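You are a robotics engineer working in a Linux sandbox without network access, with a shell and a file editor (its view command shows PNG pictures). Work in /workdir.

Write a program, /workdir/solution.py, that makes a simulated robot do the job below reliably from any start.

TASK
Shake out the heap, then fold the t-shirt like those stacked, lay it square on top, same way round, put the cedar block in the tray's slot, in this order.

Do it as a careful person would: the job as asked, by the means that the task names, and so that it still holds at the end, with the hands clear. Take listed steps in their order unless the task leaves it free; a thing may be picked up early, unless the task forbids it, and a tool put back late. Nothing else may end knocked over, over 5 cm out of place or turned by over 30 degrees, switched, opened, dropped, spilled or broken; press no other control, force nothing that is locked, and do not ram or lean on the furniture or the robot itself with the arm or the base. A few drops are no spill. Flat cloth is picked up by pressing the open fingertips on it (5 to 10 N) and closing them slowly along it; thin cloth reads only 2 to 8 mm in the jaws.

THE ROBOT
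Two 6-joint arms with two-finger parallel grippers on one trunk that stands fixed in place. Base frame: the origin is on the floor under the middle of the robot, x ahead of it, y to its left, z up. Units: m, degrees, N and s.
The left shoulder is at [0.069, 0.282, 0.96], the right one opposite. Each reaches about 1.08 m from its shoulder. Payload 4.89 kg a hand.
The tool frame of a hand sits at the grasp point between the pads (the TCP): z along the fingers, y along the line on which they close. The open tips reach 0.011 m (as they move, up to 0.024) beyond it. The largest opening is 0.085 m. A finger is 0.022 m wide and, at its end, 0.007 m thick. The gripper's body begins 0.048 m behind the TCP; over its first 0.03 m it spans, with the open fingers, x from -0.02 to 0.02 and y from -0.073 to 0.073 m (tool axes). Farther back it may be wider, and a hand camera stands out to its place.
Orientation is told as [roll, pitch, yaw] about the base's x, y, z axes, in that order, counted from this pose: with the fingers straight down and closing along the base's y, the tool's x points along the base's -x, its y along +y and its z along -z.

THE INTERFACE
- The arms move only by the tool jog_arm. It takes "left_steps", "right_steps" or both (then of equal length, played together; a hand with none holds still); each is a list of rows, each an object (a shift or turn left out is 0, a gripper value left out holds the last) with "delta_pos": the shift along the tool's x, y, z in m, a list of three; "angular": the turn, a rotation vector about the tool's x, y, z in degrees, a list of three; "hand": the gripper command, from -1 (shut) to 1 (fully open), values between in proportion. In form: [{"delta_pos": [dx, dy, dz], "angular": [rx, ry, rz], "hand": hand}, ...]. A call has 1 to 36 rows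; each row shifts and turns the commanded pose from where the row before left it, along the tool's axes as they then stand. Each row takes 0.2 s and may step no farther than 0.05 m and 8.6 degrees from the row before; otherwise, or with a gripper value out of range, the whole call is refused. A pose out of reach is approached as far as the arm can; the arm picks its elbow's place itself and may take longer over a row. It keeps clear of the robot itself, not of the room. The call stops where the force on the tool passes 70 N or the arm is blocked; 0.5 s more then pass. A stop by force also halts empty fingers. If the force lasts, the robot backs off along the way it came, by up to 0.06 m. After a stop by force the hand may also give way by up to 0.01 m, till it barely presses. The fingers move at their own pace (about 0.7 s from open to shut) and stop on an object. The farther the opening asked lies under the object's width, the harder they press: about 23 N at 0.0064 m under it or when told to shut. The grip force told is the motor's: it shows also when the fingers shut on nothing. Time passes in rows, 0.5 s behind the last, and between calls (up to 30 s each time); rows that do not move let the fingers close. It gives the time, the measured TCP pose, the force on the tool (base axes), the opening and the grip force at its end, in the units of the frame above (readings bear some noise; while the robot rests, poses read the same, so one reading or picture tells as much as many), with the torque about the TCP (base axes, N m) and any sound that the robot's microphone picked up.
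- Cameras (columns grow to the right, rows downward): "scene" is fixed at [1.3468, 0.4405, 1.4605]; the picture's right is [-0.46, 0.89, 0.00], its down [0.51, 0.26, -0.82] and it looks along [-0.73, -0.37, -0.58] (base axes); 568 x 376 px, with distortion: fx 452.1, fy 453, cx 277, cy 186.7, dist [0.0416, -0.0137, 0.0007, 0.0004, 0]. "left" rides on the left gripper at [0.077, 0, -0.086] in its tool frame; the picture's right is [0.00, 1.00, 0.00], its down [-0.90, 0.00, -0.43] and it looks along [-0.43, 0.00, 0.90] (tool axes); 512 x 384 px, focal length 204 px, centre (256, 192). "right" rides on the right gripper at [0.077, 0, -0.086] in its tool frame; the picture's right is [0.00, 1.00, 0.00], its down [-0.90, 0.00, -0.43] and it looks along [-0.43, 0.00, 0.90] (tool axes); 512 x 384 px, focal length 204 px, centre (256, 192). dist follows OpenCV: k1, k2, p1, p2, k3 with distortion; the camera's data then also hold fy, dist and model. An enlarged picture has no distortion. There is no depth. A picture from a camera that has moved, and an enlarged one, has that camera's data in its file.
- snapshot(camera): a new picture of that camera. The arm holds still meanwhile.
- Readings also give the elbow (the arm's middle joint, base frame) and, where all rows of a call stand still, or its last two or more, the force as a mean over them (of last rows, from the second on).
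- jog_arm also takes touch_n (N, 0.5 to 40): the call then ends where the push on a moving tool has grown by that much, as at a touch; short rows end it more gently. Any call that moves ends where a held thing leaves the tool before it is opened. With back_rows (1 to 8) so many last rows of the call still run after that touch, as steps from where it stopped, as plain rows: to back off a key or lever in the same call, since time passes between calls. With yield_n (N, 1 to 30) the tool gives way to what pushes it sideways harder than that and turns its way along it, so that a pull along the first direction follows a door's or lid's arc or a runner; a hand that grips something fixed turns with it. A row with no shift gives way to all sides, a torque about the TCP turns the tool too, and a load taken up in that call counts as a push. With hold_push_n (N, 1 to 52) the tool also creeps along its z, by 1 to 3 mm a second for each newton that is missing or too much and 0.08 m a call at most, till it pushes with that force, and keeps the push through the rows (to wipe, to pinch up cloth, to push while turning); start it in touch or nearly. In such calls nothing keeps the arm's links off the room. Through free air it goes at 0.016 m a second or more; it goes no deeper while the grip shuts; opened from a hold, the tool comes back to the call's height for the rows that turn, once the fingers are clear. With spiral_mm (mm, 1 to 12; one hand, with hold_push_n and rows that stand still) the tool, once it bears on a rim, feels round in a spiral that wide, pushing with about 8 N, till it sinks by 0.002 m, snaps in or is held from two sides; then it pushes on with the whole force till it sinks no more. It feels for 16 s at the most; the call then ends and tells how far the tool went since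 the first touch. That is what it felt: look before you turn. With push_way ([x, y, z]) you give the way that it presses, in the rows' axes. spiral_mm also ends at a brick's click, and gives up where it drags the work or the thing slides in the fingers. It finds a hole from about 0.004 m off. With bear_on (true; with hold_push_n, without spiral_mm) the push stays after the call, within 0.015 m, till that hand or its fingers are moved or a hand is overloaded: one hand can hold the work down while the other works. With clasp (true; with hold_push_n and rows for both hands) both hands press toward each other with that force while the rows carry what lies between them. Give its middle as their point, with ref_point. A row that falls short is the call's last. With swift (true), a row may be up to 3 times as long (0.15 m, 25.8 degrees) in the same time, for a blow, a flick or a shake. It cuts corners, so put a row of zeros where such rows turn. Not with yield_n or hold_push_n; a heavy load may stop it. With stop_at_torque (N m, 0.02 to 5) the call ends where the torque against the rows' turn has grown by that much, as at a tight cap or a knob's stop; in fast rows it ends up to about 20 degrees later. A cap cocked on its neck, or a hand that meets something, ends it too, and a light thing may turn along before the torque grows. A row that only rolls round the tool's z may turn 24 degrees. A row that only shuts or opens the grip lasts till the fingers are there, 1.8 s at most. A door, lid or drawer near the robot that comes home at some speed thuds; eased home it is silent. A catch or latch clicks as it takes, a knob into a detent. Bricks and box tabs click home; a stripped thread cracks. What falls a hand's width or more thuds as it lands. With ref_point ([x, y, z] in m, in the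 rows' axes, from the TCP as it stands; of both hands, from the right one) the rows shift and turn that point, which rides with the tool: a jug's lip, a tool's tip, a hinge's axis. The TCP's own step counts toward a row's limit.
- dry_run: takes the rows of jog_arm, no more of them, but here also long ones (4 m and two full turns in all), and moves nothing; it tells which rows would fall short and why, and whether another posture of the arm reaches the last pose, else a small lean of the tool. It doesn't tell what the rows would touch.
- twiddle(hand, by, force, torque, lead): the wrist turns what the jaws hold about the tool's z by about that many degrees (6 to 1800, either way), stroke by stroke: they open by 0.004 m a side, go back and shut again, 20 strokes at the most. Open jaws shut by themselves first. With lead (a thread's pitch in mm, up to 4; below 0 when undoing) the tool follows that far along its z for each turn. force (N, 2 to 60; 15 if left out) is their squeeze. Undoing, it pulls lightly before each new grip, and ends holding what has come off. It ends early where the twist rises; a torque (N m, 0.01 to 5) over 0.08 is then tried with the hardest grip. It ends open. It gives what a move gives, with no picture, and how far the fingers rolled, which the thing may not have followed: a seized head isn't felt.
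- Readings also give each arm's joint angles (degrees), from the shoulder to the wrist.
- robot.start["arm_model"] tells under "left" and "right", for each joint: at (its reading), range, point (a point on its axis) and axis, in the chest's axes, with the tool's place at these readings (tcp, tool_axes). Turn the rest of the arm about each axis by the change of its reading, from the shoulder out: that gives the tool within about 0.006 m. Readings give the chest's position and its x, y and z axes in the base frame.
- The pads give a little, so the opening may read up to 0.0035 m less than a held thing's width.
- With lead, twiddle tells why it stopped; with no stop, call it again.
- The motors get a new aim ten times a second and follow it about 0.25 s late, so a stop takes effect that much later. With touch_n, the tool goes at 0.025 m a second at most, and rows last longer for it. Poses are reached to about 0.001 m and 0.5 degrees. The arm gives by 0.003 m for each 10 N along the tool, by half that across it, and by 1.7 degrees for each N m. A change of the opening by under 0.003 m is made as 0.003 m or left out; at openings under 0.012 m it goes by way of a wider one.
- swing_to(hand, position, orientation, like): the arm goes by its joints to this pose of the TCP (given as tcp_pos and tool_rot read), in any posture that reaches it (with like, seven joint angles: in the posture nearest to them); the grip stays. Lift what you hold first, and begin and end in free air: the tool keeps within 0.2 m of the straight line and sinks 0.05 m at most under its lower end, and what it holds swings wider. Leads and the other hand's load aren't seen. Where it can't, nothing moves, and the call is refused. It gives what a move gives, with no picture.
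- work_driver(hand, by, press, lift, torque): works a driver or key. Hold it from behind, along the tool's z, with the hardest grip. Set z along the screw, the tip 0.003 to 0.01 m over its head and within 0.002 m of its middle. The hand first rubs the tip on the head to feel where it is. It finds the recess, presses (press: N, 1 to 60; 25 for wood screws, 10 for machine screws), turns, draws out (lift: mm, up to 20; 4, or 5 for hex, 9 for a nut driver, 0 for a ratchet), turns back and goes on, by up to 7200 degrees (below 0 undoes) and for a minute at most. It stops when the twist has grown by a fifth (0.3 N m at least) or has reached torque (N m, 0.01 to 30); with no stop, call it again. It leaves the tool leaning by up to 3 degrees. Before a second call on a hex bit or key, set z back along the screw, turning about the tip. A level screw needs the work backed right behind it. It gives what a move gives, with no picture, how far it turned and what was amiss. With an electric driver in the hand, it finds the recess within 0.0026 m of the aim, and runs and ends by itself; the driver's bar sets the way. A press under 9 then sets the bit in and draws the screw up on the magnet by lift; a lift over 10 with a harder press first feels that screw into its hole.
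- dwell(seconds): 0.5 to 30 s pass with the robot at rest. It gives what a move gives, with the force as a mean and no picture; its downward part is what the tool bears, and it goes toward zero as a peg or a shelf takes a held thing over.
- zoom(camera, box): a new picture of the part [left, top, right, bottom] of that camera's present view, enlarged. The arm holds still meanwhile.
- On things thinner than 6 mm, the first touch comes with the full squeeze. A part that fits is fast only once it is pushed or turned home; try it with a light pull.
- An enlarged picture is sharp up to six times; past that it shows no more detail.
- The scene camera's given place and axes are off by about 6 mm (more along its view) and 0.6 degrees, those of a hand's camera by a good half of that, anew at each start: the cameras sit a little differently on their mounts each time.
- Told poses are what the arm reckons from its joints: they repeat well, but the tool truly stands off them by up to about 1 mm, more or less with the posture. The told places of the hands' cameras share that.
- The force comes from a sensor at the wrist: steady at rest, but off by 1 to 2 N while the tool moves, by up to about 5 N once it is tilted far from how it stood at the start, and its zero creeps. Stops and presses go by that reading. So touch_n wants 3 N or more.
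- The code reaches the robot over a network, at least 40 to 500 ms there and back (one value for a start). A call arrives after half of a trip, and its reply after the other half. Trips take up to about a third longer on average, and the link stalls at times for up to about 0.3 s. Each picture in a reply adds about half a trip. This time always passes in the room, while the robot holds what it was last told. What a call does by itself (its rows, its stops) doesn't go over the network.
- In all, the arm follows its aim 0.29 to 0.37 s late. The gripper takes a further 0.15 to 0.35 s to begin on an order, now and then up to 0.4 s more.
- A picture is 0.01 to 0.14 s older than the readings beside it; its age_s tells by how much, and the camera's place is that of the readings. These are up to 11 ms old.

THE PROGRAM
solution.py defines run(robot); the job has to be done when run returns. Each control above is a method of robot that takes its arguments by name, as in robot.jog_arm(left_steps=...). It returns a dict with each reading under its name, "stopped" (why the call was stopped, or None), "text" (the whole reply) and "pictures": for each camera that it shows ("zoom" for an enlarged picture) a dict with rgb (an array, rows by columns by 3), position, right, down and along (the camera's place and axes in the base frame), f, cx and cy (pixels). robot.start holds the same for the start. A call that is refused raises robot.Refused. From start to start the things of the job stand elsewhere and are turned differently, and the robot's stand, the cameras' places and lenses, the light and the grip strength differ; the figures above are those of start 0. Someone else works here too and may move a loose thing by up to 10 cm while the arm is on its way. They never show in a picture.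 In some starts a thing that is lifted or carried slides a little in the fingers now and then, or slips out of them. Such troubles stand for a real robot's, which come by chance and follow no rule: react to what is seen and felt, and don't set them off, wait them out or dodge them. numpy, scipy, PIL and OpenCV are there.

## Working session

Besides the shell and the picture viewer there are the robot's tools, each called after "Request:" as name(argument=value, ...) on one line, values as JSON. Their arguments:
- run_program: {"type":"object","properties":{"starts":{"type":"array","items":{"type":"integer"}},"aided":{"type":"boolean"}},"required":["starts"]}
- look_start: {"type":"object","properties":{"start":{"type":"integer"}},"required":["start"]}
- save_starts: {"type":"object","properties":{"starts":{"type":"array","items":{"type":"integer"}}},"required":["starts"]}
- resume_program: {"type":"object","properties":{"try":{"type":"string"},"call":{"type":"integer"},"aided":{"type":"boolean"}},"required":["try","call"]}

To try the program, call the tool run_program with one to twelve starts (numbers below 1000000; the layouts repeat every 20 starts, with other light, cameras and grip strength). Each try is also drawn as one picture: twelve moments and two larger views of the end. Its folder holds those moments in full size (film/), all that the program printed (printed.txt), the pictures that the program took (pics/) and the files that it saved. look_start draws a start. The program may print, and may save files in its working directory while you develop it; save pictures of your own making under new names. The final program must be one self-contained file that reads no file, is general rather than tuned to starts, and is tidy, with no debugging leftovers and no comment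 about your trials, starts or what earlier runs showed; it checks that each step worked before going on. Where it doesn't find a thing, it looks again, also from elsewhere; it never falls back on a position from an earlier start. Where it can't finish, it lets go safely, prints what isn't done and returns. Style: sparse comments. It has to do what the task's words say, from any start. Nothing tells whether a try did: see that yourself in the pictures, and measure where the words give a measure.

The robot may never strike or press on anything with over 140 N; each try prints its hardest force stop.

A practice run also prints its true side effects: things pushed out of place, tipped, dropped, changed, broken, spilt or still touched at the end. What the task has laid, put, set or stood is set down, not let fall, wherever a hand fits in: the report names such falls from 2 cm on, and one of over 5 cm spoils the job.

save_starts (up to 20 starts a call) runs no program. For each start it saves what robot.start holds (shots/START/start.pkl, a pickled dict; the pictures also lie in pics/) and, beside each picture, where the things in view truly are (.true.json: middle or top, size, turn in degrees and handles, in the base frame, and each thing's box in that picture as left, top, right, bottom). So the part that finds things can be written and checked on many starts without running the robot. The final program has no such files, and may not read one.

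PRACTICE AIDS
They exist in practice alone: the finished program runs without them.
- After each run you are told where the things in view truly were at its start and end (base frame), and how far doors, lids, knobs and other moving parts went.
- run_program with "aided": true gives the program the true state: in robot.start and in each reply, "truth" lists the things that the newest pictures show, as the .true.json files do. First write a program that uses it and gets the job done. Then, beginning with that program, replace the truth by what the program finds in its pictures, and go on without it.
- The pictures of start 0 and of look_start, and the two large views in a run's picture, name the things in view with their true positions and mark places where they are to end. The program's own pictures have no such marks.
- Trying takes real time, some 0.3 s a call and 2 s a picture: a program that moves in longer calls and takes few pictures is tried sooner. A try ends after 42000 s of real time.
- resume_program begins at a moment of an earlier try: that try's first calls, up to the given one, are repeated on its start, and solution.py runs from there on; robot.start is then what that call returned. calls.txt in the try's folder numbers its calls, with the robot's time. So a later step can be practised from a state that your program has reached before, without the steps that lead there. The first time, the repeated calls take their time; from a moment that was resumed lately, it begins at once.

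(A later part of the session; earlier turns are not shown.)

```bash
cd /workdir/dev && cat see.py
```

```text
class Plan:
    """A picture redrawn from above on a level plane; rows run along x, columns along y."""

    def __init__(self, pic, z, low=(0.4, -0.6), high=(1.12, 0.85), res=0.002):
        self.low, self.res, self.eye = vec(*low), res, vec(*pic['position'])
        self.xy = np.stack(np.meshgrid(*(np.arange(a, b, res) for a, b in zip(low, high)), indexing='ij'), -1)
        rays = np.dstack([self.xy, np.full(self.xy.shape[:2], z)]) - self.eye
        depth = np.maximum(rays @ vec(*pic['along']), 1e-3)
        u = pic['cx'] - 0.5 + pic['f'] * (rays @ vec(*pic['right'])) / depth
        v = pic['cy'] - 0.5 + pic['f'] * (rays @ vec(*pic['down'])) / depth
        rgb = pic['rgb'].astype(np.float32)
        levels = cv2.remap(rgb, u.astype(np.float32), v.astype(np.float32), cv2.INTER_LINEAR, borderMode=cv2.BORDER_REPLICATE)
        logs = np.log(levels + 4)
        self.pictured = (u > 0) & (v > 0) & (u < rgb.shape[1] - 1) & (v < rgb.shape[0] - 1)
        self.light = logs[..., 1]
        hue = cv2.GaussianBlur(logs[..., ::2] - logs[..., 1:2], (0, 0), 0.8)
        bright = self.brighter_half(self.pictured)
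        self.tint = hue - np.median(hue[bright], axis=0)
        self.seen = self.pictured & (self.light > np.median(self.light[bright]) - 1.1)
        # In glaring light the table's red runs over, and then its green; such levels are only lower bounds.
        over = levels[..., :2] > 247
        wood = self.seen & (over[..., 0] | (hue[..., 0] > 0.05)) & (np.abs(self.tint[..., 1]) < 0.2)
        for k in range(2):
            if over[bright, k].mean() > 0.2 and (wood & ~over[..., k]).any():
                self.tint[..., k] = hue[..., k] - np.median(hue[self.brighter_half(wood & ~over[..., k]), k])
        lost = np.maximum(self.tint * (-1, 1), 0) * over
        self.tint += lost * (1, -1)
        self.light = self.light + lost[..., 1]

    def brighter_half(self, mask):
        return mask & (self.light >= np.median(self.light[mask]))

    def read(self, image, points):
        cells = np.moveaxis((np.asarray(points) - self.low) / self.res, -1, 0)
        return ndimage.map_coordinates(image, cells, order=1, mode='nearest')

    def share(self, tint):
        """How much of this tint each cell has: 0 on the bare table, 1 on the thing."""
        return self.tint @ tint / (tint @ tint)

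    def like(self, tint):
        share = self.share(tint)
        stray = np.linalg.norm(self.tint - share[..., None] * tint, axis=-1)
        return self.pictured & (share > 0.5) & (stray < 0.1 + 0.3 * share * np.linalg.norm(tint))

    def patches(self, mask, least):
        mask = ndimage.binary_fill_holes(ndimage.binary_opening(mask, iterations=2))
        labels, count = ndimage.label(mask)
        sizes = np.bincount(labels.ravel())[1:] * self.res ** 2
        return [Patch(self, labels == k + 1) for k in np.argsort(-sizes) if sizes[k] >= least]


class Patch:
    """One connected region of a plan."""

    def __init__(self, plan, mask):
        self.plan, self.mask = plan, mask
        self.points = plan.xy[mask]
        self.area = len(self.points) * plan.res ** 2
        self.middle = self.points.mean(0)
        self.tint = np.median(plan.tint[mask], axis=0)
        rim = max(cv2.findContours(mask.astype(np.uint8), cv2.RETR_EXTERNAL, cv2.CHAIN_APPROX_NONE)[0], key=len)
        self.rim = plan.low + rim[:, 0, ::-1] * plan.res
        self._field = None

    def outside(self, points):
        """Signed distance from the outline, negative within."""
        if self._field is None:
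            self._field = signed_distance(self.mask) * self.plan.res
        return lookup(self._field, (points - self.plan.low) / self.plan.res)

    def box(self):
        """Middle, size and turn of the rectangle that fits best; the turn lies within 45 degrees of x."""
        def fit(turn):
            low, high = np.percentile(self.rim @ axes(turn), [8, 92], axis=0)
            local = self.rim @ axes(turn)
            return np.minimum(np.abs(np.maximum(low - local, local - high).max(1)), 0.008).mean(), low, high

        turn = min(np.arange(-45, 45, 0.5), key=lambda t: fit(t)[0])
        _, low, high = fit(turn)
        return axes(turn) @ (low + high) / 2, high - low + self.plan.res, turn

    def extent(self, frame):
        """Lowest and highest coordinates of the patch in this frame."""
        return np.percentile(self.points @ frame, [0.3, 99.7], axis=0)

    def edge(self, point, out, span=0.04):
        """The outermost point of the patch on the line through this point."""
        line = point + np.arange(-span, span, 0.001)[:, None] * out
        within = np.flatnonzero(self.outside(line) < 0)
        if not len(within):
            raise Trouble('an edge of the cloth is not where it was expected')
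        return line[within[-1]]

    def ends(self):
        hull = cv2.convexHull(self.rim.astype(np.float32))[:, 0].astype(float)
        spans = np.linalg.norm(hull[:, None] - hull[None], axis=-1)
        return [hull[k] for k in np.unravel_index(spans.argmax(), spans.shape)]

    def other_ends(self):
        """For a shirt that lies folded corner to corner: its apex and the end that makes a pair with it,
        the far one if they can be the two cuffs, else the near one."""
        a, b = self.ends()
        apex = self.rim[np.argmax(np.abs((self.rim - (a + b) / 2) @ axes(heading(b - a))) @ (1, 2.5))]
        near, far = sorted((a, b), key=lambda end: math.dist(end, apex))
        return [apex, far if math.dist(far, apex) > 0.37 or math.dist(near, apex) < 0.2 else near]

    def deepest(self):
        return self.points[np.argmin(self.outside(self.points))]

    def inward(self, tip, depth):
        """A point that lies so far inside a tip of the outline."""
        near = self.points[np.linalg.norm(self.points - tip, axis=1) < 0.04]
        return tip + depth * unit(near.mean(0) - tip)


def signed_distance(mask):
    return np.where(mask, 0.5 - ndimage.distance_transform_edt(mask), ndimage.distance_transform_edt(~mask) - 0.5)


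def lookup(field, cells):
    i = np.clip(cells[..., 0] + 0.5, 0, field.shape[0] - 1).astype(int)
    j = np.clip(cells[..., 1] + 0.5, 0, field.shape[1] - 1).astype(int)
    return field[i, j]


def level_height(pics, low, high, heights):
    """The height at which two views of a region agree best."""
    def agreement(z):
        plans = [Plan(p, z, low, high, 0.004) for p in pics]
        seen = plans[0].seen & plans[1].seen
        a, b = ((cv2.GaussianBlur(p.light, (0, 0), 1) - cv2.GaussianBlur(p.light, (0, 0), 4))[seen] for p in plans)
        a, b = np.clip(a, -0.04, 0.04), np.clip(b, -0.04, 0.04)
        return a @ b / (np.linalg.norm(a) * np.linalg.norm(b) + 1e-9)

    return max(heights, key=agreement)


class Tee:
    """The flat shirt's outline in its own frame: down from the top of the collar, and across."""
    LENGTH, HALF = 0.385, 0.141
    SIDE_LINE = np.array([(0.02, 0), (0.015, 0.028), (0, 0.047), (0.041, 0.122), (0.107, 0.227), (0.178, 0.171),
                          (0.162, HALF), (LENGTH, HALF), (LENGTH, 0)])
    OUTLINE = np.vstack([SIDE_LINE, SIDE_LINE[-2:0:-1] * (1, -1)])
    MIDDLE, PRINT = vec(0.19, 0), vec(0.12, 0)
    COLLAR, SHOULDERS, CUFFS, SIDES, FLANKS, HEM = (np.array([(u, v), (u, -v)]) for u, v in (
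        (0.004, 0.047), (0.035, 0.11), (0.107, 0.227), (0.27, HALF), (0.34, HALF), (LENGTH, HALF)))
    CORNER, RES = vec(-0.2, -0.4), 0.002

    def __init__(self):
        mask = np.zeros((400, 400), np.uint8)
        cv2.fillPoly(mask, [np.round((self.OUTLINE - self.CORNER)[:, ::-1] / self.RES * 16).astype(np.int32)], 1, shift=4)
        self.field = signed_distance(mask > 0) * self.RES + self.RES / 2
        legs = zip(self.OUTLINE, np.roll(self.OUTLINE, -1, 0))
        self.rim = np.vstack([np.linspace(a, b, 1 + int(np.linalg.norm(b - a) / 0.03), endpoint=False) for a, b in legs])
        self.weight = np.where(np.abs(self.rim[:, 1]) > self.HALF + 0.005, 0.3, 1.0)

    def outside(self, local):
        return lookup(self.field, (local - self.CORNER) / self.RES)

    def misfit(self, patch, rim, guesses):
        """guesses: rows of middle x, y, turn, and a fold line as its normal's angle and its offset from the patch's middle."""
        x, y, turn, angle, offset = (guesses[:, k, None] for k in range(5))
        c, s = np.cos(turn), np.sin(turn)
        normal = np.stack([np.cos(angle), np.sin(angle)], -1)

        def beyond(p):
            return ((p - patch.middle) * normal).sum(-1) - offset

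        def local(p):
            dx, dy = p[..., 0] - x, p[..., 1] - y
            return np.stack([c * dx + s * dy, c * dy - s * dx], -1) + self.MIDDLE

        past = beyond(rim[None])
        mirrored = rim - 2 * (past[..., None] - 0.005) * normal
        seen = np.maximum(np.minimum(self.outside(local(rim[None])), self.outside(local(mirrored))), past)
        u, v = (self.rim - self.MIDDLE).T
        own = np.stack([x + c * u - s * v, y + s * u + c * v], -1)
        past = beyond(own)
        own = own - (np.maximum(past, 0) + np.maximum(past - 0.01, 0))[..., None] * normal
        return (np.minimum(np.abs(seen), 0.025).mean(1)
                + np.clip(patch.outside(own), 0, 0.025) @ self.weight / self.weight.sum())

    def fit(self, patch):
        """The best way to explain a patch as this shirt, flat or folded once."""
        rng = np.random.default_rng(0)
        coarse, fine = (patch.rim[np.linspace(0, len(patch.rim) - 1, n).astype(int)] for n in (40, 120))
        hull = cv2.approxPolyDP(cv2.convexHull(patch.rim.astype(np.float32)), 0.012, True)[:, 0]
        folds = [(0.0, 1.0)]
        for a, b in zip(hull, np.roll(hull, -1, 0)):
            if np.linalg.norm(b - a) > 0.16:
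                normal = unit([b[1] - a[1], a[0] - b[0]])
                normal *= np.sign((a - patch.middle) @ normal)
                folds.append((math.atan2(normal[1], normal[0]), (a - patch.middle) @ normal))
        steps = np.arange(-0.12, 0.121, 0.02)
        grid = np.stack(np.meshgrid(steps, steps, np.radians(np.arange(0, 360, 10))), -1).reshape(-1, 3) + at(patch.middle, 0)
        results = []
        for fold in folds:
            guesses = np.hstack([grid, np.tile(fold, (len(grid), 1))])
            costs = self.misfit(patch, coarse, guesses)
            for _ in range(3):
                best, spread = guesses[costs.argmin()], vec(0.012, 0.012, 0.08, 0.04, 0.008)
                costs[np.cos(guesses[:, 2] - best[2]) > 0.9] = 1
                for _ in range(10):
                    tries = best + spread * rng.standard_normal((80, 5))
                    best = tries[np.argsort(self.misfit(patch, fine, tries))[:8]].mean(0)
                    spread = spread * 0.72
                results.append(Lie(self, patch, best, self.misfit(patch, fine, best[None])[0], fold[1] == 1))
        flat = [lie for lie in results if lie.flat and lie.misfit < 0.011 and lie.off(self.HEM, self.SHOULDERS, self.SIDES) < 0.016]
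        best = min(flat or [lie for lie in results if not lie.flat] or results, key=lambda lie: lie.misfit)
        return best if best.misfit < 0.011 else next(self.lower_bodies(patch, hull), best)

    def lower_bodies(self, patch, hull):
        """Lies that explain only a flat lower body, for a shirt with crumpled shoulders."""
        for a, b in itertools.permutations(hull, 2):
            down = unit([b[1] - a[1], a[0] - b[0]])
            if abs(np.linalg.norm(b - a) - 2 * self.HALF) < 0.02 and (a - patch.middle) @ down > 0.1:
                middle = (a + b) / 2 - (self.LENGTH - self.MIDDLE[0]) * down
                lie = Lie(self, patch, vec(*middle, math.radians(heading(down)), 0, 1), 0.01, True)
                if lie.off(self.HEM, self.FLANKS) < 0.016 and lie.off(self.SIDES) < 0.028:
                    yield lie


class Lie:
    """How the shirt lies: its frame on the table and the one fold that it may have."""

    def __init__(self, tee, patch, guess, misfit, flat):
        self.tee, self.patch, self.misfit, self.flat = tee, patch, misfit, flat
        self.frame = axes(math.degrees(guess[2]))
        self.origin = guess[:2] - self.frame @ tee.MIDDLE
        self.normal = vec(math.cos(guess[3]), math.sin(guess[3]))
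        self.offset = guess[4] + patch.middle @ self.normal

    def past(self, points):
        return points @ self.normal - self.offset

    def mirror(self, points):
        return points - 2 * (self.past(points)[..., None] - 0.005) * self.normal

    def place(self, own):
        """Where points of the shirt's own frame lie."""
        points = self.origin + np.asarray(own) @ self.frame.T
        return np.where(self.past(points)[..., None] > 0.005, self.mirror(points), points)

    def own(self, points):
        return (points - self.origin) @ self.frame

    def off(self, *own):
        """How far these points of the outline lie from the outline that is seen, at most."""
        return np.abs(self.patch.outside(self.place(np.vstack(own)))).max()

    def single(self, own):
        """Whether these points have no other part of the shirt over or under them."""
        points = self.place(own)
        twin = np.maximum(self.tee.outside(self.own(points)), self.tee.outside(self.own(self.mirror(points))))
        return ((twin > 0.012) & (self.past(points) < -0.015)).all()

    def free(self, own):
        return self.misfit < 0.011 and (self.patch.area > 0.1 or self.single(own)) and self.off(own) < 0.018

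    def unfolded(self, *own):
        """Whether these points of the outline show where they would on a flat shirt."""
        points = self.origin + np.vstack(own) @ self.frame.T
        return self.past(points).max() < 0.005 and np.abs(self.patch.outside(points)).max() < 0.014

    def front_up(self, tint):
        """Whether the body lies front up, going by the print on the chest; None if that is covered."""
        steps = np.arange(-0.028, 0.03, 0.004)
        points = self.place(self.tee.PRINT + np.array(list(itertools.product(steps, steps))))
        points = points[self.past(points) < -0.012]
        shows = (self.patch.plan.read(self.patch.plan.share(tint), points) < 0.45).sum() > 0.2 * len(points)
        if self.past(self.origin + self.frame @ self.tee.PRINT) > 0:
            return not shows
        return bool(shows) if shows or self.single(self.tee.PRINT[None]) else None


def table_edge(plan, y_range):
    """Where along x the floor gives way to the table."""
    columns = (plan.xy[0, :, 1] > y_range[0]) & (plan.xy[0, :, 1] < y_range[1])
    cues = np.dstack([plan.light, 2 * plan.tint])[:, columns]
    steps = np.linalg.norm(np.median(cues[6:] - cues[:-6], axis=1), axis=-1)
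    rows = plan.xy[3:-3, 0, 0]
    return rows[np.argmax(ndimage.gaussian_filter1d(steps, 1.5) * (rows < 0.72))]


def find_slot(plan, middle, turn, sideways):
    """The walled slot at one of these offsets beside a point: its middle, its turn and how clearly it shows."""
    half = SLOT / 2 + WALL / 2
    along, across = np.linspace(-0.9, 0.9, 25) * half[0], np.linspace(-0.7, 0.7, 6) * half[1]
    sides = [(np.c_[along, np.full(25, s * half[1])], vec(0, s), 1.0) for s in (1, -1)]
    sides += [(np.c_[np.full(6, s * half[0]), across], vec(s, 0), 0.5) for s in (1, -1)]

    def contrast(centres, angle):
        frame, total = axes(angle), 0
        for line, out, weight in sides:
            top, inner, outer = (plan.read(plan.light, centres[:, None] + (line + d * out) @ frame.T) for d in (0, -0.006, 0.006))
            total = total + weight * np.clip(2 * top - inner - outer, -0.3, 0.4).mean(1)
        return total / 3

    offsets = np.array([(u, v) for u in np.arange(-0.03, 0.031, 0.003) for v in sideways])
    centres = middle + offsets @ axes(turn).T
    scores = {angle: contrast(centres, angle) for angle in turn + np.arange(-7, 7.1, 1)}
    angle = max(scores, key=lambda a: scores[a].max())
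    return centres[scores[angle].argmax()], angle, scores[angle].max()


def find_block(plan):
    """Middle and heading of the small red-brown block, or None."""
    mask = (plan.tint[..., 0] > 0.18) & (np.abs(plan.tint[..., 1]) < 0.2) & plan.pictured
    found = []
    for patch in plan.patches(mask, 0.0012):
        middle, size, turn = patch.box()
        error = np.abs(np.sort(size)[::-1] - BLOCK[:2]).sum()
        if error < 0.03 and patch.area > 0.75 * size.prod():
            found.append((error, middle, turn + (90 if size[1] > size[0] else 0)))
    return min(found, key=lambda f: f[0])[1:] if found else None
```

```bash
cd /workdir/dev && sed -n 1,400p job.py | grep -v '# DEV$'
```

```text
def turned(R, yaw=0.0, tilt=0.0):
    """R tilted ahead and then turned about the vertical."""
    return Rotation.from_euler('yz', [-tilt, yaw], degrees=True).as_matrix() @ R


def blend(a, b, share):
    return a @ Rotation.from_rotvec(share * turn_between(a, b), degrees=True).as_matrix()


def facing(hand, way):
    """The heading of this direction, counted the way round that the hand's wrist prefers."""
    return (heading(way) + 90 * SIDE[hand] + 180) % 360 - 180 - 90 * SIDE[hand]


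def both(value):
    return dict.fromkeys(HANDS, value)


def persist(step, *args):
    """Do a step, and up to twice more if its grip misses; its last argument is how much deeper to grip."""
    for deeper in (0.0, 0.007):
        try:
            return step(*args, deeper)
        except Missed as miss:
            print('Gripping again:', miss)
    return step(*args, 0.014)


class Job:
    def __init__(self, bot):
        self.bot, self.tee = bot, Tee()
        self.table, self.edge, self.line = 0.85, 0.6, 0.05
        self.tint = self.pile_tint = self.pile = self.pile_top = self.pile_size = self.slot = self.tray_home = None

    # Looking

    def posts(self):
        return {'left': (vec(0.72, self.line + 0.07, self.table + 0.4), aim(-5, 5)),
                'right': (vec(0.6, self.line - 0.3, self.table + 0.33), aim(20, 10))}

    def aside(self, hand):
        return {hand: (vec(0.55, 0.35 * SIDE[hand], self.table + 0.33), aim())}

    def retire(self, path=None):
        if path or any(np.linalg.norm(self.bot.pos(h) - post[0]) > 0.02 for h, post in self.posts().items()):
            (path or self.bot.path(True)).dodge(self.posts(), speed=0.55, gaps=both(MAX_GAP)).play()

    def hover(self, hand, point, height, path=None):
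        """A picture from above this point."""
        spot = vec(point[0] + 0.02, point[1], self.table + height)
        R = next((R for R in (aim(0, lean) for lean in range(0, 40, 5)) if reaches(hand, spot, R)), aim(0, 40))
        (path or self.bot.path(True)).to({hand: (spot, R)}, speed=0.5, gaps={hand: MAX_GAP}).play()
        return self.bot.picture(hand)

    def views(self):
        """Pictures of the table from one place after the other."""
        self.retire()
        yield self.bot.picture('left')
        yield self.bot.picture('right')
        for hand in HANDS:
            yield self.hover(hand, vec(self.edge + 0.12, 0.35 * SIDE[hand]), 0.4)

    def cloth(self, pic, height=0.006):
        plan = Plan(pic, self.table + height)
        return next((patch for patch in plan.patches(plan.like(self.tint), 0.003) if patch.middle[0] > self.edge - 0.03), None)

    def look(self, height=0.006):
        for pic in self.views():
            patch = self.cloth(pic, height)
            if patch:
                self.retire()
                return patch
        raise Lost('the t-shirt is not in sight')

    def touch(self, hand, point, high, low):
        """The height at which the fingertips meet something, or None."""
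        R = aim()
        self.bot.path(True).to({hand: tcp(at(point, high + 0.05), R)}, speed=0.5, gaps={hand: 0.02}) \
            .to({hand: tcp(at(point, high), R)}, speed=0.15).play()
        free = self.bot.path().to({hand: tcp(at(point, low), R)}, speed=0.025).play(touch_n=4)
        height = self.bot.pos(hand)[2] - tip_length(0.02)
        self.bot.path().by({hand: 0.08 * UP}).play()
        return None if free else height

    def survey(self):
        """Find the table, the heap and the pile."""
        views = self.views()
        pics = [next(views), next(views)]
        self.table = level_height(pics, (0.62, -0.35), (0.92, 0.35), np.arange(0.7, 1.0, 0.005))
        for pic in itertools.chain(pics[:1], views):
            plan = Plan(pic, self.table)
            self.edge = table_edge(plan, (-0.2, 0.4))
            near = plan.seen & (plan.xy[..., 0] > self.edge) & (plan.xy[..., 0] < self.edge + 0.4)
            things = plan.patches(near & (np.linalg.norm(plan.tint, axis=-1) > 0.3), 0.012)
            if len(things) > 1:
                break
        else:
            raise Trouble('the heap and the pile are not both in sight')
        heap = min(things[:3], key=lambda t: abs(t.middle[1]))
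        pile = next(t for t in things if t is not heap)
        self.tint, self.pile_tint = heap.tint, pile.tint
        bare = max((vec(self.edge + 0.05, y) for y in np.arange(0, 0.21, 0.05)), key=heap.outside)
        touched = self.touch('left', bare, self.table + 0.025, self.table - 0.025)
        if touched is None:
            raise Trouble('the table top was not felt')
        self.table, self.pile_top = touched, touched + 0.07
        self.pile = (plan.eye[:2] + (pile.middle - plan.eye[:2]) * 0.87, 0.0)
        self.find_pile()
        touched = self.touch('left', self.pile[0], self.table + 0.12, self.table + 0.02)
        self.pile_top = touched + 0.001 if touched else self.pile_top
        self.find_pile()

    def find_pile(self):
        for shift in ((0, -0.05), (0, -0.15), (-0.05, 0.08), (0, -0.25)):
            pic = self.hover('left', self.pile[0] + shift, 0.3)
            plan = Plan(pic, self.pile_top - 0.012)
            for patch in plan.patches(plan.like(self.pile_tint), 0.015):
                middle, size, turn = patch.box()
                rims = Plan(pic, self.table + 0.018, middle - 0.26, middle + 0.26, 0.001)
                centre, slot_turn, clearness = find_slot(rims, middle, turn, np.arange(-0.18, -0.125, 0.002))
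                if clearness > 0.15:
                    self.pile, self.pile_size, self.slot = (middle, (turn + slot_turn) / 2), size + 0.012, (centre, slot_turn)
                    return
        raise Trouble('the pile and the tray are not in sight')

    def find_slot(self):
        centre, turn = self.slot
        for shift in ((0, 0.02), (-0.06, -0.04), (0.06, 0.02)):
            rims = Plan(self.hover('left', centre + shift, 0.3), self.table + 0.018, centre - 0.26, centre + 0.26, 0.001)
            found, found_turn, clearness = find_slot(rims, centre + (shift[0], 0), turn, np.arange(-0.11, 0.11, 0.002))
            if clearness > 0.15:
                self.slot, self.pile = (found, found_turn), (self.pile[0] + found - centre, self.pile[1])
                return
        raise Trouble("the tray's slot is not in sight")

    # Taking hold of cloth

    def pinch(self, spots, gap=0.034, thickness=0.002, least_lean=0, onward=None, path=None, feel_from=0.0, least_gap=0.0):
        """spots: hand -> (where the jaws shall meet, the way from there to the outer finger or None, yaw).
        onward: hand -> points that the fingertips have to reach next."""
        bot = self.bot
        routes = {}
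        for h, (point, out, _) in spots.items():
            first = at(point if out is None else point + gap / 2 * out, self.table)
            routes[h] = [first, first + (0.065 + feel_from) * UP] + (onward[h] if onward else [])
        path = path or bot.path(True)
        begin, low, slide = len(path.rows), {}, {}
        for room in (0.02, 0.032, 0.044, 0.056):
            for h, R in postures(routes, {h: spot[2] for h, spot in spots.items()}, least_lean, room).items():
                (point, out, _), across = spots[h], unit(R[:2, 1])
                slide[h] = np.zeros(3) if out is None else at(-gap / 2 * across * np.sign(across @ out), 0)
                rise = thickness + 0.011 * abs(R[2, 0]) + 0.004
                low[h] = (at(point, self.table + rise) - slide[h] - tip_length(gap) * R[:, 2], R)
            del path.rows[begin:]
            path.dodge({h: (p + (0.055 + feel_from) * UP, R) for h, (p, R) in low.items()}, speed=0.55, gaps=dict.fromkeys(spots, gap))
            if path.wait(1).to({h: (p + feel_from * UP, R) for h, (p, R) in low.items()}, speed=0.15).passes(begin):
                break
        else:
            raise Trouble("the arms would be in each other's way")
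        arrived = path.play()
        if arrived and feel_from:
            bot.path().to(low, speed=0.025).play(touch_n=5)
        if arrived:
            push = {h: bot.force(h)[2] for h in spots}
            path = bot.path().by({h: -np.clip(0.0003 * (8 - push[h]) + 0.004 * (push[h] < 3), -0.004, 0.0064) * UP for h in spots}).wait(1)
            for k in range(5, -1, -1):
                path.by({h: slide[h] / 6 for h in spots}, gaps=dict.fromkeys(spots, gap * k / 6))
            path.wait(1, dict.fromkeys(spots, 0.0)).play()
        if not all(self.holds(h) and bot.gap(h) > least_gap for h in spots):
            path = bot.path()
            for k in (1, 2, 3):
                path.by({h: 0.003 * UP - slide[h] / 3 for h in spots}, gaps=dict.fromkeys(spots, gap * k / 3))
            path.wait(1, dict.fromkeys(spots, gap)).by(dict.fromkeys(spots, 0.04 * UP)).by(dict.fromkeys(spots, vec(-0.05, 0, 0.04))).play()
            raise Missed('a hand got no good hold of the cloth')

    def holds(self, hand):
        return 0.001 < self.bot.gap(hand) < 0.02

    def carry(self, path, hands=HANDS, **options):
        arrived = path.play(**options)
        for h in hands:
            if not self.holds(h):
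                raise Trouble('the %s hand has lost the cloth' % h)
        if not arrived and 'touch_n' not in options:
            raise Trouble('a move with the cloth fell short')

    def pinch_edges(self, patch, points, out, inset=0.027, path=None):
        """Both hands clip an edge of the patch near these points."""
        def clip(deeper):
            spots = {h: (patch.edge(point, out) - (inset + deeper) * out, out, facing(h, points[OTHER[h]] - point))
                     for h, point in points.items()}
            self.pinch(spots, gap=0.034 + 1.5 * deeper, path=None if deeper else path)

        persist(clip)

    def grip_point(self, patch, tip):
        """A point a little inside this tip of the outline that lies on the bare table."""
        x, y = patch.points.T
        points = patch.points[(x > self.edge + 0.025) & (y < self.slot[0][1] - 0.07)]
        if not len(points):
            raise Trouble('the t-shirt does not lie on the table')
        cost = np.linalg.norm(points - patch.inward(tip, 0.02), axis=1) + 3 * np.maximum(patch.outside(points) + 0.006, 0)
        return points[cost.argmin()]

    def last_holder(self):
        """Raise the hands and open all but one that still holds cloth; gives that hand or None."""
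        bot = self.bot
        hand = next(filter(self.holds, HANDS), None)
        path = bot.path().wait(2, {h: 0.05 for h in HANDS if h != hand})
        back = max(0.0, *(bot.pos(h)[0] - self.edge - 0.22 for h in HANDS))
        path.by({h: vec(-back, 0, max(0.0, self.table + 0.2 - bot.pos(h)[2])) for h in HANDS}).play()
        return hand

    def put_down(self):
        """Lower any cloth that is held onto the free part of the table."""
        hand = self.last_holder()
        if hand is None:
            return
        s, y = SIDE[hand], self.line - 0.07
        path = self.bot.path(True).to(self.aside(OTHER[hand]), speed=0.5)
        path.to({hand: (vec(0.73, y, self.table + 0.48), aim(-30 * s, 60))}, speed=0.25).wait(2)
        path.to({hand: (vec(0.76, y, self.table + 0.08), aim(-45 * s, 20))}, speed=0.25).play()
        self.bot.path().wait(2, {hand: 0.06}).by({hand: 0.12 * UP}).play()

    # Shaking out

    def shake(self, path, hands):
        for stroke in (1, -1, 1, -1):
            path.by(dict.fromkeys(hands, stroke * vec(-0.055, 0, 0.12)), speed=0.7).wait(1)
        return path.wait(1)

    def pair(self, x, y, height, half, tilt, lean=10):
        return {h: tcp(vec(x, y + SIDE[h] * half, self.table + height), clip_pose(h, tilt, lean)) for h in HANDS}

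    def span(self):
        tips = [self.bot.pos(h) + 0.024 * self.bot.rot(h)[:, 2] for h in HANDS]
        return np.linalg.norm(tips[0] - tips[1])

    def hang(self, drop, slack):
        """Lift the cloth by both hands, draw it taut and shake it; gives half the distance between the hands."""
        bot = self.bot
        path = bot.path(True).by(both(0.055 * UP))
        path.to(self.pair(0.79, self.line + 0.02, drop + 0.06, self.span() / 2 - 0.004, 45), speed=0.35)
        self.carry(self.shake(path, HANDS) if slack > 0.1 else path)
        pull = min(slack, 0.225 - self.span() / 2)
        if pull > 0.003:
            self.carry(bot.path().by({h: vec(0, SIDE[h] * pull, 0) for h in HANDS}, speed=0.025), touch_n=3)
        self.carry(self.shake(bot.path(True).by({h: vec(0, -SIDE[h] * 0.005, 0) for h in HANDS}), HANDS))
        return self.span() / 2

    def lay(self, drop, end, half):
        """Drag the hanging cloth flat towards the robot and let go of it at x = end."""
        wide = max(0.0, half - 0.12)
        path = self.bot.path(True).to(self.pair(self.edge + 0.425 - 0.7 * wide, self.line + wide, drop, half, 65), speed=0.3)
        self.carry(path.wait(1).to(self.pair(end, self.line, 0.022, half, 30), speed=0.28))
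        path = self.bot.path(True).wait(1, both(0.04))
        self.retire(path.by(both(vec(-0.035, 0, 0.012)), speed=0.1).by(both(vec(-0.01, 0, 0.09))))

    def lay_ahead(self, drop, half, curl):
        """Draw the hanging shirt onto the table over its edge, and let go when its lower end has come up.
        curl: how much of the hem is rolled up in the jaws and has to be wiped open."""
        path, y = self.bot.path(True), self.line + 0.005
        path.to(self.pair(self.edge - 0.06, y, drop + 0.04, half, 25, 15), speed=0.35, ease=True).wait(1)
        path.to(self.pair(self.edge - 0.04, y, drop, half, 25, 15), speed=0.2)
        self.carry(path.to(self.pair(self.edge + drop + 0.002 - 0.8 * curl, y, 0.016, half, 25, 20), speed=0.28))
        path = self.bot.path(True).wait(1, both(0.03)).by(both(vec(0.02, 0, 0.004)), speed=0.08)
        self.retire(path.by(both(vec(curl, 0, 0)), speed=0.08).by(both(vec(-0.015, 0, 0.055))))

    def trail(self, hand):
        """Shake the cloth that one hand holds and lay it out in a line across the table."""
        s = SIDE[hand]
        path = self.bot.path(True).by({hand: 0.06 * UP}).to(self.aside(OTHER[hand]), speed=0.5)
        path.to({hand: (vec(0.74, self.line, self.table + 0.44), aim(-25 * s, 60))}, speed=0.4)
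        self.shake(path, [hand]).to({hand: (vec(0.73, self.line - 0.16 * s, self.table + 0.45), aim(-35 * s, 65))}, speed=0.3)
        path.to({hand: (vec(0.76, self.line + 0.02 * s, self.table + 0.24), aim(-40 * s, 40))}, speed=0.3)
        self.carry(path.to({hand: (vec(0.78, self.line + 0.23 * s, self.table + 0.06), clip_pose(hand, 0, 20))}, speed=0.3), [hand])

    def spread_by_ends(self, patch, ends):
        ends = dict(zip(HANDS, sorted(ends, key=lambda p: -p[1])))
        spots = {h: (self.grip_point(patch, ends[h]), None, facing(h, ends[OTHER[h]] - ends[h])) for h in HANDS}
        self.pinch(spots, gap=0.045, thickness=0.004, least_lean=15)
        self.lay(0.3, self.edge + 0.05, self.hang(0.33, 0.15))

    def spread_by_lowest(self, hand):
        """Hang the shirt from this hand and take what hung lowest with the other, till two far corners are held."""
        bot = self.bot
        for k in range(3):
            take = OTHER[hand]
            self.trail(hand)
            patch = self.cloth(self.hover(take, vec(self.edge + 0.1, self.line + 0.12 * SIDE[take]), 0.36))
            if patch is None:
                raise Trouble('the t-shirt is not in sight')
            reach = patch.rim - bot.pos(hand)[:2]
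            tip = patch.rim[np.argmax(np.linalg.norm(reach, axis=1) * (reach[:, 1] * SIDE[take] > 0))]
            self.pinch({take: (self.grip_point(patch, tip), None, facing(take, bot.pos(hand)[:2] - tip))}, gap=0.04, least_lean=15)
            if self.span() > 0.37 or k == 2:
                break
            bot.path().wait(2, {hand: MAX_GAP}).by({hand: 0.1 * UP}).play()
            hand = take
        self.lay(0.3, self.edge + 0.05, self.hang(0.33, 0.08))

    def spread_by_one_end(self, patch, which):
        point = self.grip_point(patch, sorted(patch.ends(), key=lambda p: abs(p[0] - 0.76))[which])
        hand = 'left' if point[1] > self.line else 'right'
        path = self.bot.path(True).to(self.aside(OTHER[hand]), speed=0.5)
        self.pinch({hand: (point, None, -30 * SIDE[hand])}, gap=0.045, thickness=0.004, path=path)
        self.spread_by_lowest(hand)

    def take_edge(self, lie, own, down):
        """Clip the hem or the shoulders; tells whether that edge was the far one."""
        out = unit(lie.place((own[0, 0] + 0.01 * down, 0)) - lie.place((own[0, 0] - 0.01 * down, 0)))
        left, right = sorted(lie.place(own), key=lambda p: -p[1])
        self.pinch_edges(lie.patch, {'left': left, 'right': right}, out)
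        return out[0] * (left - right)[1] > out[1] * (left - right)[0]

    def spread_by_hem(self, lie):
        """Lift the shirt by its hem and lay it face down with its collar towards the robot."""
        far = self.take_edge(lie, Tee.HEM - (0, 0.02) * np.sign(Tee.HEM), 1)
        turn_round = lie.front_up(self.tint) == far
        if turn_round:
            self.change_hands('left' if far else 'right')
        self.lay_ahead(0.365, self.hang(0.365, 0.02), 0.02 if turn_round == far else 0.0)

    def spread_by_shoulders(self, lie):
        self.take_edge(lie, Tee.SHOULDERS, -1)
        self.lay(0.335, self.edge + 0.06, self.hang(0.345, 0.02))

    def change_hands(self, far):
        """Put the two grips down one behind the other and take them up again the other way round."""
        bot, half = self.bot, self.span() / 2 - 0.003

        def tips(share, shift, height):
            across = axes(-90 * SIDE[far] * share)[:, 1]
            return {h: at((self.edge + 0.185, self.line + shift) + SIDE[h] * half * across, self.table + height) for h in HANDS}

        last = postures({h: [tips(1, -0.09, 0.02)[h], tips(1, -0.115, 0.08)[h]] for h in HANDS},
                        {h: -90 * SIDE[h] - 90 * SIDE[far] for h in HANDS})
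        path = bot.path(True).by(both(0.055 * UP))
        for share, shift, height in ((0.33, 0.07, 0.27), (0.67, 0.01, 0.16), (1, -0.09, 0.02)):
            path.to({h: tcp(tip, turned(turned(last[h], 90 * SIDE[far] * (1 - share)), tilt=45 * (1 - share)))
                     for h, tip in tips(share, shift, height).items()}, speed=0.3)
        self.carry(path)
        points = {OTHER[h]: bot.pos(h)[:2] + 0.024 * bot.rot(h)[:2, 2] for h in HANDS}
        path = bot.path(True).wait(1, both(0.04)).by(both(vec(0, -0.025, 0.005)), speed=0.1).by(both(0.055 * UP))
        apart = {h: (vec(0.76, self.line - 0.05 + SIDE[h] * 0.17, self.table + 0.25), clip_pose(h, 15, 0)) for h in HANDS}
        self.retire(path.dodge(apart, speed=0.5))
        patch = self.look()
        self.pinch_edges(patch, points, vec(0, -1), inset=0.021, path=bot.path(True).to(apart, speed=0.55))

    def ready_to_fold(self, lie):
        if not (lie.misfit < 0.011 and lie.frame[0, 0] > 0.98 and lie.unfolded(Tee.COLLAR, Tee.SHOULDERS, Tee.SIDES, Tee.FLANKS)):
            return False
        low, high = lie.patch.extent(np.eye(2))
        return (lie.front_up(self.tint) is False and low[0] > self.edge - 0.015 and high[0] < self.edge + 0.425
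                and abs(lie.patch.middle[1] - self.line) < 0.04)

    def shake_out(self, fresh):
        """Spread the shirt again and again, till it lies flat and face down with its collar towards the robot."""
        hand, troubles = None, 0
        for _ in range(14):
            try:
                if hand:
                    self.spread_by_lowest(hand)
                else:
                    self.clear_block()
                    lie = self.tee.fit(self.look())
                    if self.ready_to_fold(lie):
                        return lie
                    if troubles < 2 and lie.free(Tee.HEM):
                        self.spread_by_hem(lie)
                    elif troubles < 2 and lie.free(Tee.SHOULDERS):
                        self.spread_by_shoulders(lie)
                    elif troubles < 2 and fresh:
                        self.spread_by_ends(lie.patch, lie.patch.ends())
                    elif not troubles and math.dist(*lie.patch.ends()) > 0.42:
                        self.spread_by_ends(lie.patch, lie.patch.other_ends())
                    else:
                        self.spread_by_one_end(lie.patch, troubles % 2)
                hand, troubles, fresh = None, 0, False
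            except Lost:
                raise
            except Trouble as trouble:
                print('Spreading the t-shirt again:', trouble)
                hand, troubles = self.last_holder(), troubles + 1
                if hand and troubles > 2:
                    self.put_down()
                    hand = None
        raise Trouble('the t-shirt would not lie flat')

    # Folding
```

```bash
cd /workdir/dev && sed -n 401,740p job.py
```

```text
    def arc(self, point, radius, way, height, share):
        angle = share * math.pi
        return at(point + radius * (1 - math.cos(angle)) * way, self.table + 0.003 + 0.85 * radius * math.sin(angle) + height * share)

    def fold_over(self, flaps, way, finish, **options):
        """flaps: hand -> (point, its distance from the fold, height at the end, yaw). Turns the flap over;
        finish gives a hand's last rotation from its first."""
        bot = self.bot
        self.pinch({h: (flap[0], -way, flap[3]) for h, flap in flaps.items()}, **options)
        start = {h: bot.rot(h) for h in HANDS}
        path = bot.path()
        for share in np.linspace(0, 1, 10)[1:]:
            path.to({h: tcp(self.arc(point, radius, way, height, share), blend(start[h], finish(h, start[h]), share))
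                     for h, (point, radius, height, _) in flaps.items()}, speed=0.17)
        path.play()
        self.bot.snap('scene', 'over')  # DEV

    def let_go(self, hands, way):
        """A path that opens these hands, wipes the edge that they held flat and lifts them."""
        path = self.bot.path(True)
        rises = {h: 0.006 * abs(self.bot.rot(h)[2, 1]) + np.clip(0.0008 * (self.bot.force(h)[2] - 2.5), 0, 0.003) for h in hands}
        for gap in (0.015, 0.03):
            path.by({h: at(0.008 * way, rises[h]) for h in hands}, gaps=dict.fromkeys(hands, gap))
        path.wait(1, dict.fromkeys(hands, 0.03)).by(dict.fromkeys(hands, at(0.025 * way, 0.004)), speed=0.08)
        return path.by(dict.fromkeys(hands, vec(-0.025, 0, 0.05)))

    def overhang(self, lie, patch, hand, stations):
        """How far the shirt reaches beyond the pile's width on this hand's side, at these distances from the collar."""
        down, across = lie.own(patch.points).T
        return vec(*(np.max(SIDE[hand] * across[np.abs(down - d) < 0.012], initial=0) for d in stations)) - self.pile_size[1] / 2

    def fold_side(self, lie, hand, underlay, taper, deeper):
        """This hand takes the hem corner on its own side, the other one the sleeve. The first lets go
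        and watches the fold while the second draws it in to the pile's width."""
        patch, along, out = self.look(), lie.frame[:, 0], SIDE[hand] * lie.frame[:, 1]
        half, own = self.pile_size[1] / 2, lie.own(patch.points)
        length = (patch.edge(lie.origin + Tee.LENGTH * along + 0.11 * out, along, 0.05) - lie.origin) @ along
        sleeve = own[(SIDE[hand] * own[:, 1] > Tee.HALF + 0.01) & (own[:, 0] < 0.2), 0]
        sleeve = np.clip(sleeve.mean() if len(sleeve) else 0, 0.095, 0.12)
        flaps = {}
        for h, down, inset, width, height in ((hand, min(length - 0.028, 0.98 - lie.origin[0]), 0.024, half - taper, 0.015),
                                              (OTHER[hand], sleeve, 0.03, half - 0.003, 0.02 + underlay)):
            spine = lie.origin + down * along
            point = patch.edge(spine + 0.16 * out, out, 0.08) - (inset + deeper) * out
            flaps[h] = (point, (point - spine) @ out - (width + 0.005), height, heading(along))
        onward = {h: [self.arc(point, radius, -out, height, share) for share in (0.3, 0.6, 1.0)]
                  + [at(point - (2 * radius + 0.04) * out, self.table + 0.025)] for h, (point, radius, height, _) in flaps.items()}
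        roll = Rotation.from_rotvec(SIDE[hand] * 45 * at(along, 0), degrees=True).as_matrix()
        self.fold_over(flaps, -out, lambda h, R: R if h == hand else roll @ R, gap=0.032 + deeper, least_lean=15, onward=onward)
        pic = self.hover(hand, lie.origin + 0.02 * along + half * out, 0.28, self.let_go([hand], -out).by({hand: 0.06 * UP}))
        for most in (0.035, 0.028, 0.018):
            patch = self.cloth(pic, 0.012)
            over = self.overhang(lie, patch, hand, (0.06, 0.1, 0.14)) + 0.008 if patch else np.zeros(3)
            excess = (over.max() + over.mean()) / 2
            self.bot.log('FOLD held', hand, over - 0.008, excess)  # DEV
            if excess < 0.004 or not self.holds(OTHER[hand]):
                break
            shift = np.clip(over[0] - over[2], 0, 0.012) * along - min(1.8 * excess, most) * out
            self.bot.path().by({OTHER[hand]: at(shift, 0)}, speed=0.1).play()
            pic = self.bot.picture(hand)
        self.retire(self.let_go([OTHER[hand]], -out))

    def fold_in_half(self, turn, deeper):
        patch, frame = self.look(), axes(turn)
        (top, _), (bottom, _) = patch.extent(frame)
        local = patch.points @ frame
        sides = np.percentile(local[local[:, 0] > bottom - 0.04 - deeper, 1], [99, 1])
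        fold = top + self.pile_size[0] - 0.005
        flaps = {}
        for h in HANDS:
            across = sides.mean() + SIDE[h] * max(0.042, np.ptp(sides) / 2 - 0.027)
            point = patch.edge(frame @ (bottom, across), frame[:, 0]) - (0.027 + deeper) * frame[:, 0]
            flaps[h] = (point, point @ frame[:, 0] - fold, 0.034, turn - 75 * SIDE[h])
        self.fold_over(flaps, -frame[:, 0], lambda h, R: turned(clip_pose(h, 40, 28), turn),
                       gap=0.04 + deeper, thickness=0.004, least_lean=25)
        self.retire(self.let_go(HANDS, -frame[:, 0]))

    def check_strip(self, lie):
        patch = self.look(0.01)
        sides = np.column_stack([self.overhang(lie, patch, h, (0.06, 0.1, 0.14, 0.19, 0.27, 0.34)) for h in HANDS])
        self.bot.log('FOLD sides', sides.T)  # DEV
        if sides.max() > 0.022 or sides.sum(1).max() > 0.02 or sides[:4].sum(1).mean() < -0.032 or sides.sum(1).min() < -0.065:
            raise Trouble('the side folds did not come out straight')

    def check_square(self, turn):
        patch = self.look(0.015)
        size = np.ptp(patch.extent(axes(turn)), axis=0)
        self.bot.log('FOLD cross', size, patch.area / size.prod(), turn)  # DEV
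        if np.abs(size - self.pile_size).max() > 0.035 or patch.area < 0.8 * size.prod():
            raise Trouble('the cross fold did not come out square')

    def fold(self, lie):
        """Fold the sides in and the hem up to the collar; gives the heading of the folded shirt."""
        turn = heading(lie.frame[:, 0])
        persist(self.fold_side, lie, 'left', 0.0, 0.022)
        self.look()  # DEV
        self.bot.zoom('left', [106, 50, 406, 275], 'fold1')  # DEV
        persist(self.fold_side, lie, 'right', 0.008, 0.017)
        self.check_strip(lie)
        self.bot.zoom('left', [106, 50, 406, 275], 'fold2')  # DEV
        persist(self.fold_in_half, turn)
        self.bot.zoom('left', [106, 50, 406, 275], 'fold3')  # DEV
        self.check_square(turn)
        return turn

    # Stacking

    def slide_tray(self, shift):
        """Take the slot's outer wall and slide the tray over the table."""
        bot, (centre, turn) = self.bot, self.slot
        grip, R = tcp(at(centre - (SLOT[1] + WALL) / 2 * axes(turn)[:, 1], self.table + 0.009), aim(turn))
        bot.path(True).to({'left': (grip + 0.13 * UP, R)}, speed=0.5, gaps={'left': 0.028}).wait(1).to({'left': (grip + 0.02 * UP, R)}).play()
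        try:
            if bot.path().to({'left': (grip, R)}, speed=0.025).play(touch_n=6):
                bot.path().wait(1, {'left': 0.0}).play()
                if bot.gap('left') > 0.003:
                    self.tray_home = centre if self.tray_home is None else self.tray_home
                    bot.path().by({'left': at(shift, 0)}, speed=0.1, ease=True).play()
                    moved = (bot.pos('left') - grip)[:2]
                    self.slot, self.pile = (centre + moved, turn), (self.pile[0] + moved, self.pile[1])
        finally:
            bot.path().wait(1, {'left': 0.022}).by({'left': 0.16 * UP}).play()

    def over_pile(self, middle, turn, ahead, height, half, tilt):
        return {h: tcp(at(middle + axes(turn) @ (ahead, SIDE[h] * half), self.pile_top + height),
                       turned(clip_pose(h, tilt, 25), turn)) for h in HANDS}

    def draw_tray_near(self):
        """Bring the pile within reach of both hands."""
        beside = self.look(0.015).rim[:, 1].max() + 0.02
        for _ in range(5):
            self.find_pile()
            (middle, turn), (centre, slot_turn) = self.pile, self.slot
            corners = centre + (SLOT / 2 + WALL) * np.array([(1, -1), (-1, -1)]) @ axes(slot_turn).T
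            sideways = min(0.0, beside - corners[:, 1].min())
            for back in np.arange(0, max(middle[0] - self.edge - 0.075, 0.001), 0.005):
                shift = vec(-back, sideways)
                if reaches('right', *self.over_pile(middle + shift, turn, self.pile_size[0] / 2 + 0.015, 0.19, 0.046, 62)['right']):
                    break
            self.bot.log('TRAY', shift, self.pile, self.slot)  # DEV
            if np.linalg.norm(shift) < 0.018:
                return
            self.slide_tray(shift)
        raise Trouble('the tray could not be drawn near')

    def return_tray(self):
        if self.tray_home is None:
            return
        for _ in range(5):
            self.find_slot()
            shift = self.tray_home - self.slot[0]
            if np.linalg.norm(shift) < 0.02:
                self.tray_home = None
                return
            self.slide_tray(shift)
        raise Trouble('the tray is not back in its place')

    def take_closed_edge(self, turn, depth):
        """Clip the folded shirt's closed edge through all its layers; gives the shirt's middle."""
        frame = axes(turn)
        for least_gap in (0.004, 0.004, 0.0, 0.0):
            patch = self.look(0.015)
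            local = patch.points @ frame
            middle = frame @ (patch.extent(frame)[:, 0].mean(), local[:, 1].mean())
            half = max(0.044, np.ptp(np.percentile(local[local[:, 0] > middle @ frame[:, 0] + 0.03, 1], [2, 98])) / 2 - 0.035)
            edges = [patch.edge(middle + frame @ (0.1, SIDE[h] * half), frame[:, 0]) for h in HANDS]
            ahead = (np.mean(edges, axis=0) - middle) @ frame[:, 0]
            spots = {h: (middle + frame @ (ahead - depth, SIDE[h] * half), frame[:, 0], turn - 90 * SIDE[h]) for h in HANDS}
            try:
                self.pinch(spots, gap=depth + 0.017, thickness=0.004, least_lean=25, least_gap=least_gap)
                return middle
            except Missed as miss:
                print('Gripping again:', miss)
        raise Trouble('the hands got no hold of the folded t-shirt')

    def stack(self, turn, depth=0.033):
        """Lift the shirt by its closed edge, so that it turns front up, and drag it flat onto the pile."""
        bot, middle = self.bot, self.take_closed_edge(turn, depth)
        half, reach = self.span() / 2, self.pile_size[0] / 2
        path = bot.path(True).by(both(vec(-0.03, 0, 0.08)), speed=0.25)
        path.to(self.over_pile(middle, turn, -0.03, 0.25, half, 40), speed=0.34)
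        path.to(self.over_pile(*self.pile, 0.03, 0.25, half, 55), speed=0.34, ease=True)
        path.to(self.over_pile(*self.pile, reach + 0.012, 0.218 - depth, half, 62), speed=0.2)
        self.carry(path.wait(1).to(self.over_pile(*self.pile, depth - 0.008 - reach, 0.022, half, 45), speed=0.25))
        self.bot.snap('scene', 'pilelaid')  # DEV
        back = at(-axes(self.pile[1])[:, 0], 0)
        path = bot.path(True).wait(1, both(0.04)).by(both((depth + 0.022) * back + 0.015 * UP), speed=0.08)
        self.retire(path.by(both(0.02 * back + 0.1 * UP)))

    def stack_fault(self):
        """How far the shirt on the pile is off, as a share of what is allowed."""
        (middle, turn), height = self.pile, self.pile_top + 0.012 - self.table
        right = self.look(height)
        above, left = (self.cloth(self.hover('left', middle + (0.02, aside), 0.3), height) for aside in (0.0, 0.26))
        self.bot.snap('scene', 'stacked')  # DEV
        if above is None or left is None:
            return math.inf
        frame = axes(turn)
        rim = (above.rim - middle) @ frame
        low, high = np.percentile(rim, [12, 88], axis=0)
        printed = (above.points[above.plan.share(self.tint)[above.mask] < 0.4] - middle) @ frame
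        if len(printed) < 40:
            return math.inf
        chest = np.median(printed, axis=0) - (rim[:, 0].max() - Tee.PRINT[0], (low[1] + high[1]) / 2)
        # Seen from aside, what hangs down the pile seems to stick out.
        hanging = vec((left.rim - middle).dot(frame[:, 1]).max(), (middle - right.rim).dot(frame[:, 1]).max()) - self.pile_size[1] / 2
        faults = (np.abs(np.r_[low, high] - np.r_[-self.pile_size, self.pile_size] / 2).max() / 0.025,
                  np.abs(high - low - self.pile_size).max() / 0.025,
                  np.maximum(low - rim, rim - high).max() / 0.017,
                  np.abs(chest / (0.04, 0.02)).max(),
                  hanging.max() / 0.04)
        self.bot.log('STACKED', low, high, rim.min(0), rim.max(0), chest, hanging, vec(*faults), self.pile, self.pile_size)  # DEV
        return max(faults)

    def clear_tray(self):
        """Put the shirt back on the table if a hand holds it or it lies on the tray, and the tray in its place."""
        self.put_down()
        for _ in range(3 if self.tray_home is not None else 0):
            if self.look().rim[:, 1].max() < self.slot[0][1] - SLOT[1] / 2:
                break
            patch = self.cloth(self.hover('left', self.slot[0] + (0, 0.1), 0.38), self.pile_top - self.table)
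            if patch:
                spots, height = {'left': (patch.deepest(), None, 0.0)}, self.pile_top + 0.05 - self.table
                persist(lambda deeper: self.pinch(spots, gap=0.05 + deeper, feel_from=height))
                self.put_down()
        self.retire()
        self.return_tray()

    def do_shirt(self):
        for attempt, leeway in enumerate((1.0, 1.0, 1.2, 1.6)):
            try:
                turn = self.fold(self.shake_out(fresh=attempt == 0))
                self.draw_tray_near()
                self.stack(turn)
                fault = self.stack_fault()
                if fault < leeway:
                    return
                raise Trouble('it does not lie neatly on the pile')
            except Lost:
                raise
            except Trouble as trouble:
                print('Starting over with the t-shirt:', trouble)
                self.bot.log('TROUBLE', trouble)  # DEV
                self.clear_tray()
        raise Trouble('the t-shirt could not be folded and stacked neatly')

    # The block

    def locate_block(self, hand, near):
        found = find_block(Plan(self.hover(hand, near, 0.22), self.table + BLOCK[2] - 0.003))
        return found if found and np.linalg.norm(found[0] - near) < 0.2 else None

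    def search_block(self):
        for pic in self.views():
            found = find_block(Plan(pic, self.table + BLOCK[2] - 0.005))
            if found:
                return found[0]
        raise Trouble('the cedar block is not in sight')

    def in_slot(self, middle, turn):
        centre, slot_turn = self.slot
        corners = middle + (BLOCK[:2] / 2 * np.array([(1, 1), (1, -1), (-1, 1), (-1, -1)])) @ axes(turn).T
        return (np.abs((corners - centre) @ axes(slot_turn)) < SLOT / 2 + 0.002).all()

    def move_block(self, hand, middle, turn, target, target_turn):
        """The left hand takes the block by its ends, to keep clear of the pile; the right one by its sides."""
        bot = self.bot
        offset, width = (90, BLOCK[0]) if hand == 'left' else (0, BLOCK[1])
        gap, turn = min(MAX_GAP, width + 0.03), (turn + 90) % 180 - 90
        R = postures({hand: [at(middle, self.table + z) for z in (0, 0.1)]}, {hand: turn + offset})[hand]
        grip = at(middle, self.table + 0.005) - tip_length(width) * R[:, 2]
        path = bot.path(True).dodge({hand: (grip + 0.1 * UP, R), **self.aside(OTHER[hand])}, speed=0.4, gaps={hand: gap})
        path.wait(1).to({hand: (grip + 0.025 * UP, R)}).play()
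        bot.path().to({hand: (grip, R)}, speed=0.025).play(touch_n=5)
        bot.path().wait(1, {hand: width - 0.02}).play()
        if width - 0.016 < bot.gap(hand) < width + 0.008:
            R = turned(R, target_turn - turn)
            down = at(target, self.table + 0.002) - tip_length(width) * R[:, 2]
            path = bot.path().by({hand: 0.032 * UP}, speed=0.15)
            if path.to({hand: (at(down, path.end(hand)[0][2]), R)}, speed=0.2, ease=True).play():
                bot.path().to({hand: (down, R)}, speed=0.025).play(touch_n=3.5)
        bot.path().wait(1, {hand: gap}).by({hand: 0.14 * UP}).play()

    def clear_block(self):
        """Move the block aside if it lies where the shirt is to be spread."""
        found = find_block(Plan(next(self.views()), self.table + BLOCK[2] - 0.005))
        if found and -0.255 < found[0][1] - self.line < 0:
            self.bot.path(True).to(self.aside('left'), speed=0.5).play()
            found = self.locate_block('right', found[0])
            if found:
                self.move_block('right', *found, vec(self.edge + 0.12, self.line - 0.32), 0.0)

    def place_block(self):
        for _ in range(9):
            middle = self.search_block()
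            hand = 'left' if reaches('left', at(middle, self.table + 0.13), aim()) else 'right'
            if hand == 'left':
                self.find_slot()
            found = self.locate_block(hand, middle)
            if found is None:
                continue
            if self.in_slot(*found):
                return
            self.move_block(hand, *found, *(self.slot if hand == 'left' else (vec(self.edge + 0.14, self.line), 0.0)))
        raise Trouble('the cedar block would not go into the slot')

    def give_up(self):
        """Let go of what is held and leave the tray where it stood."""
        try:
            self.put_down()
            self.retire()
            self.return_tray()
            self.retire()
        except Trouble as trouble:
            print('Could not tidy up:', trouble)


def run(robot):
    job = Job(Bot(robot))
    job = Job(DevBot(robot))  # DEV
    steps = [('looking over the table', job.survey),
             ('shaking out, folding and stacking the t-shirt', job.do_shirt),
             ('sliding the tray back', job.return_tray),
             ('putting the cedar block in the slot', job.place_block),
             ('taking the hands away', job.retire)]
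    for k, (_, step) in enumerate(steps):
        try:
            step()
        except Exception as trouble:
            job.give_up()
            print('Stopped, as %s. Not done: %s.' % (trouble, '; '.join(name for name, _ in steps[k:])))
            return
    print('Done: the t-shirt is on the pile and the cedar block in the slot.')
```

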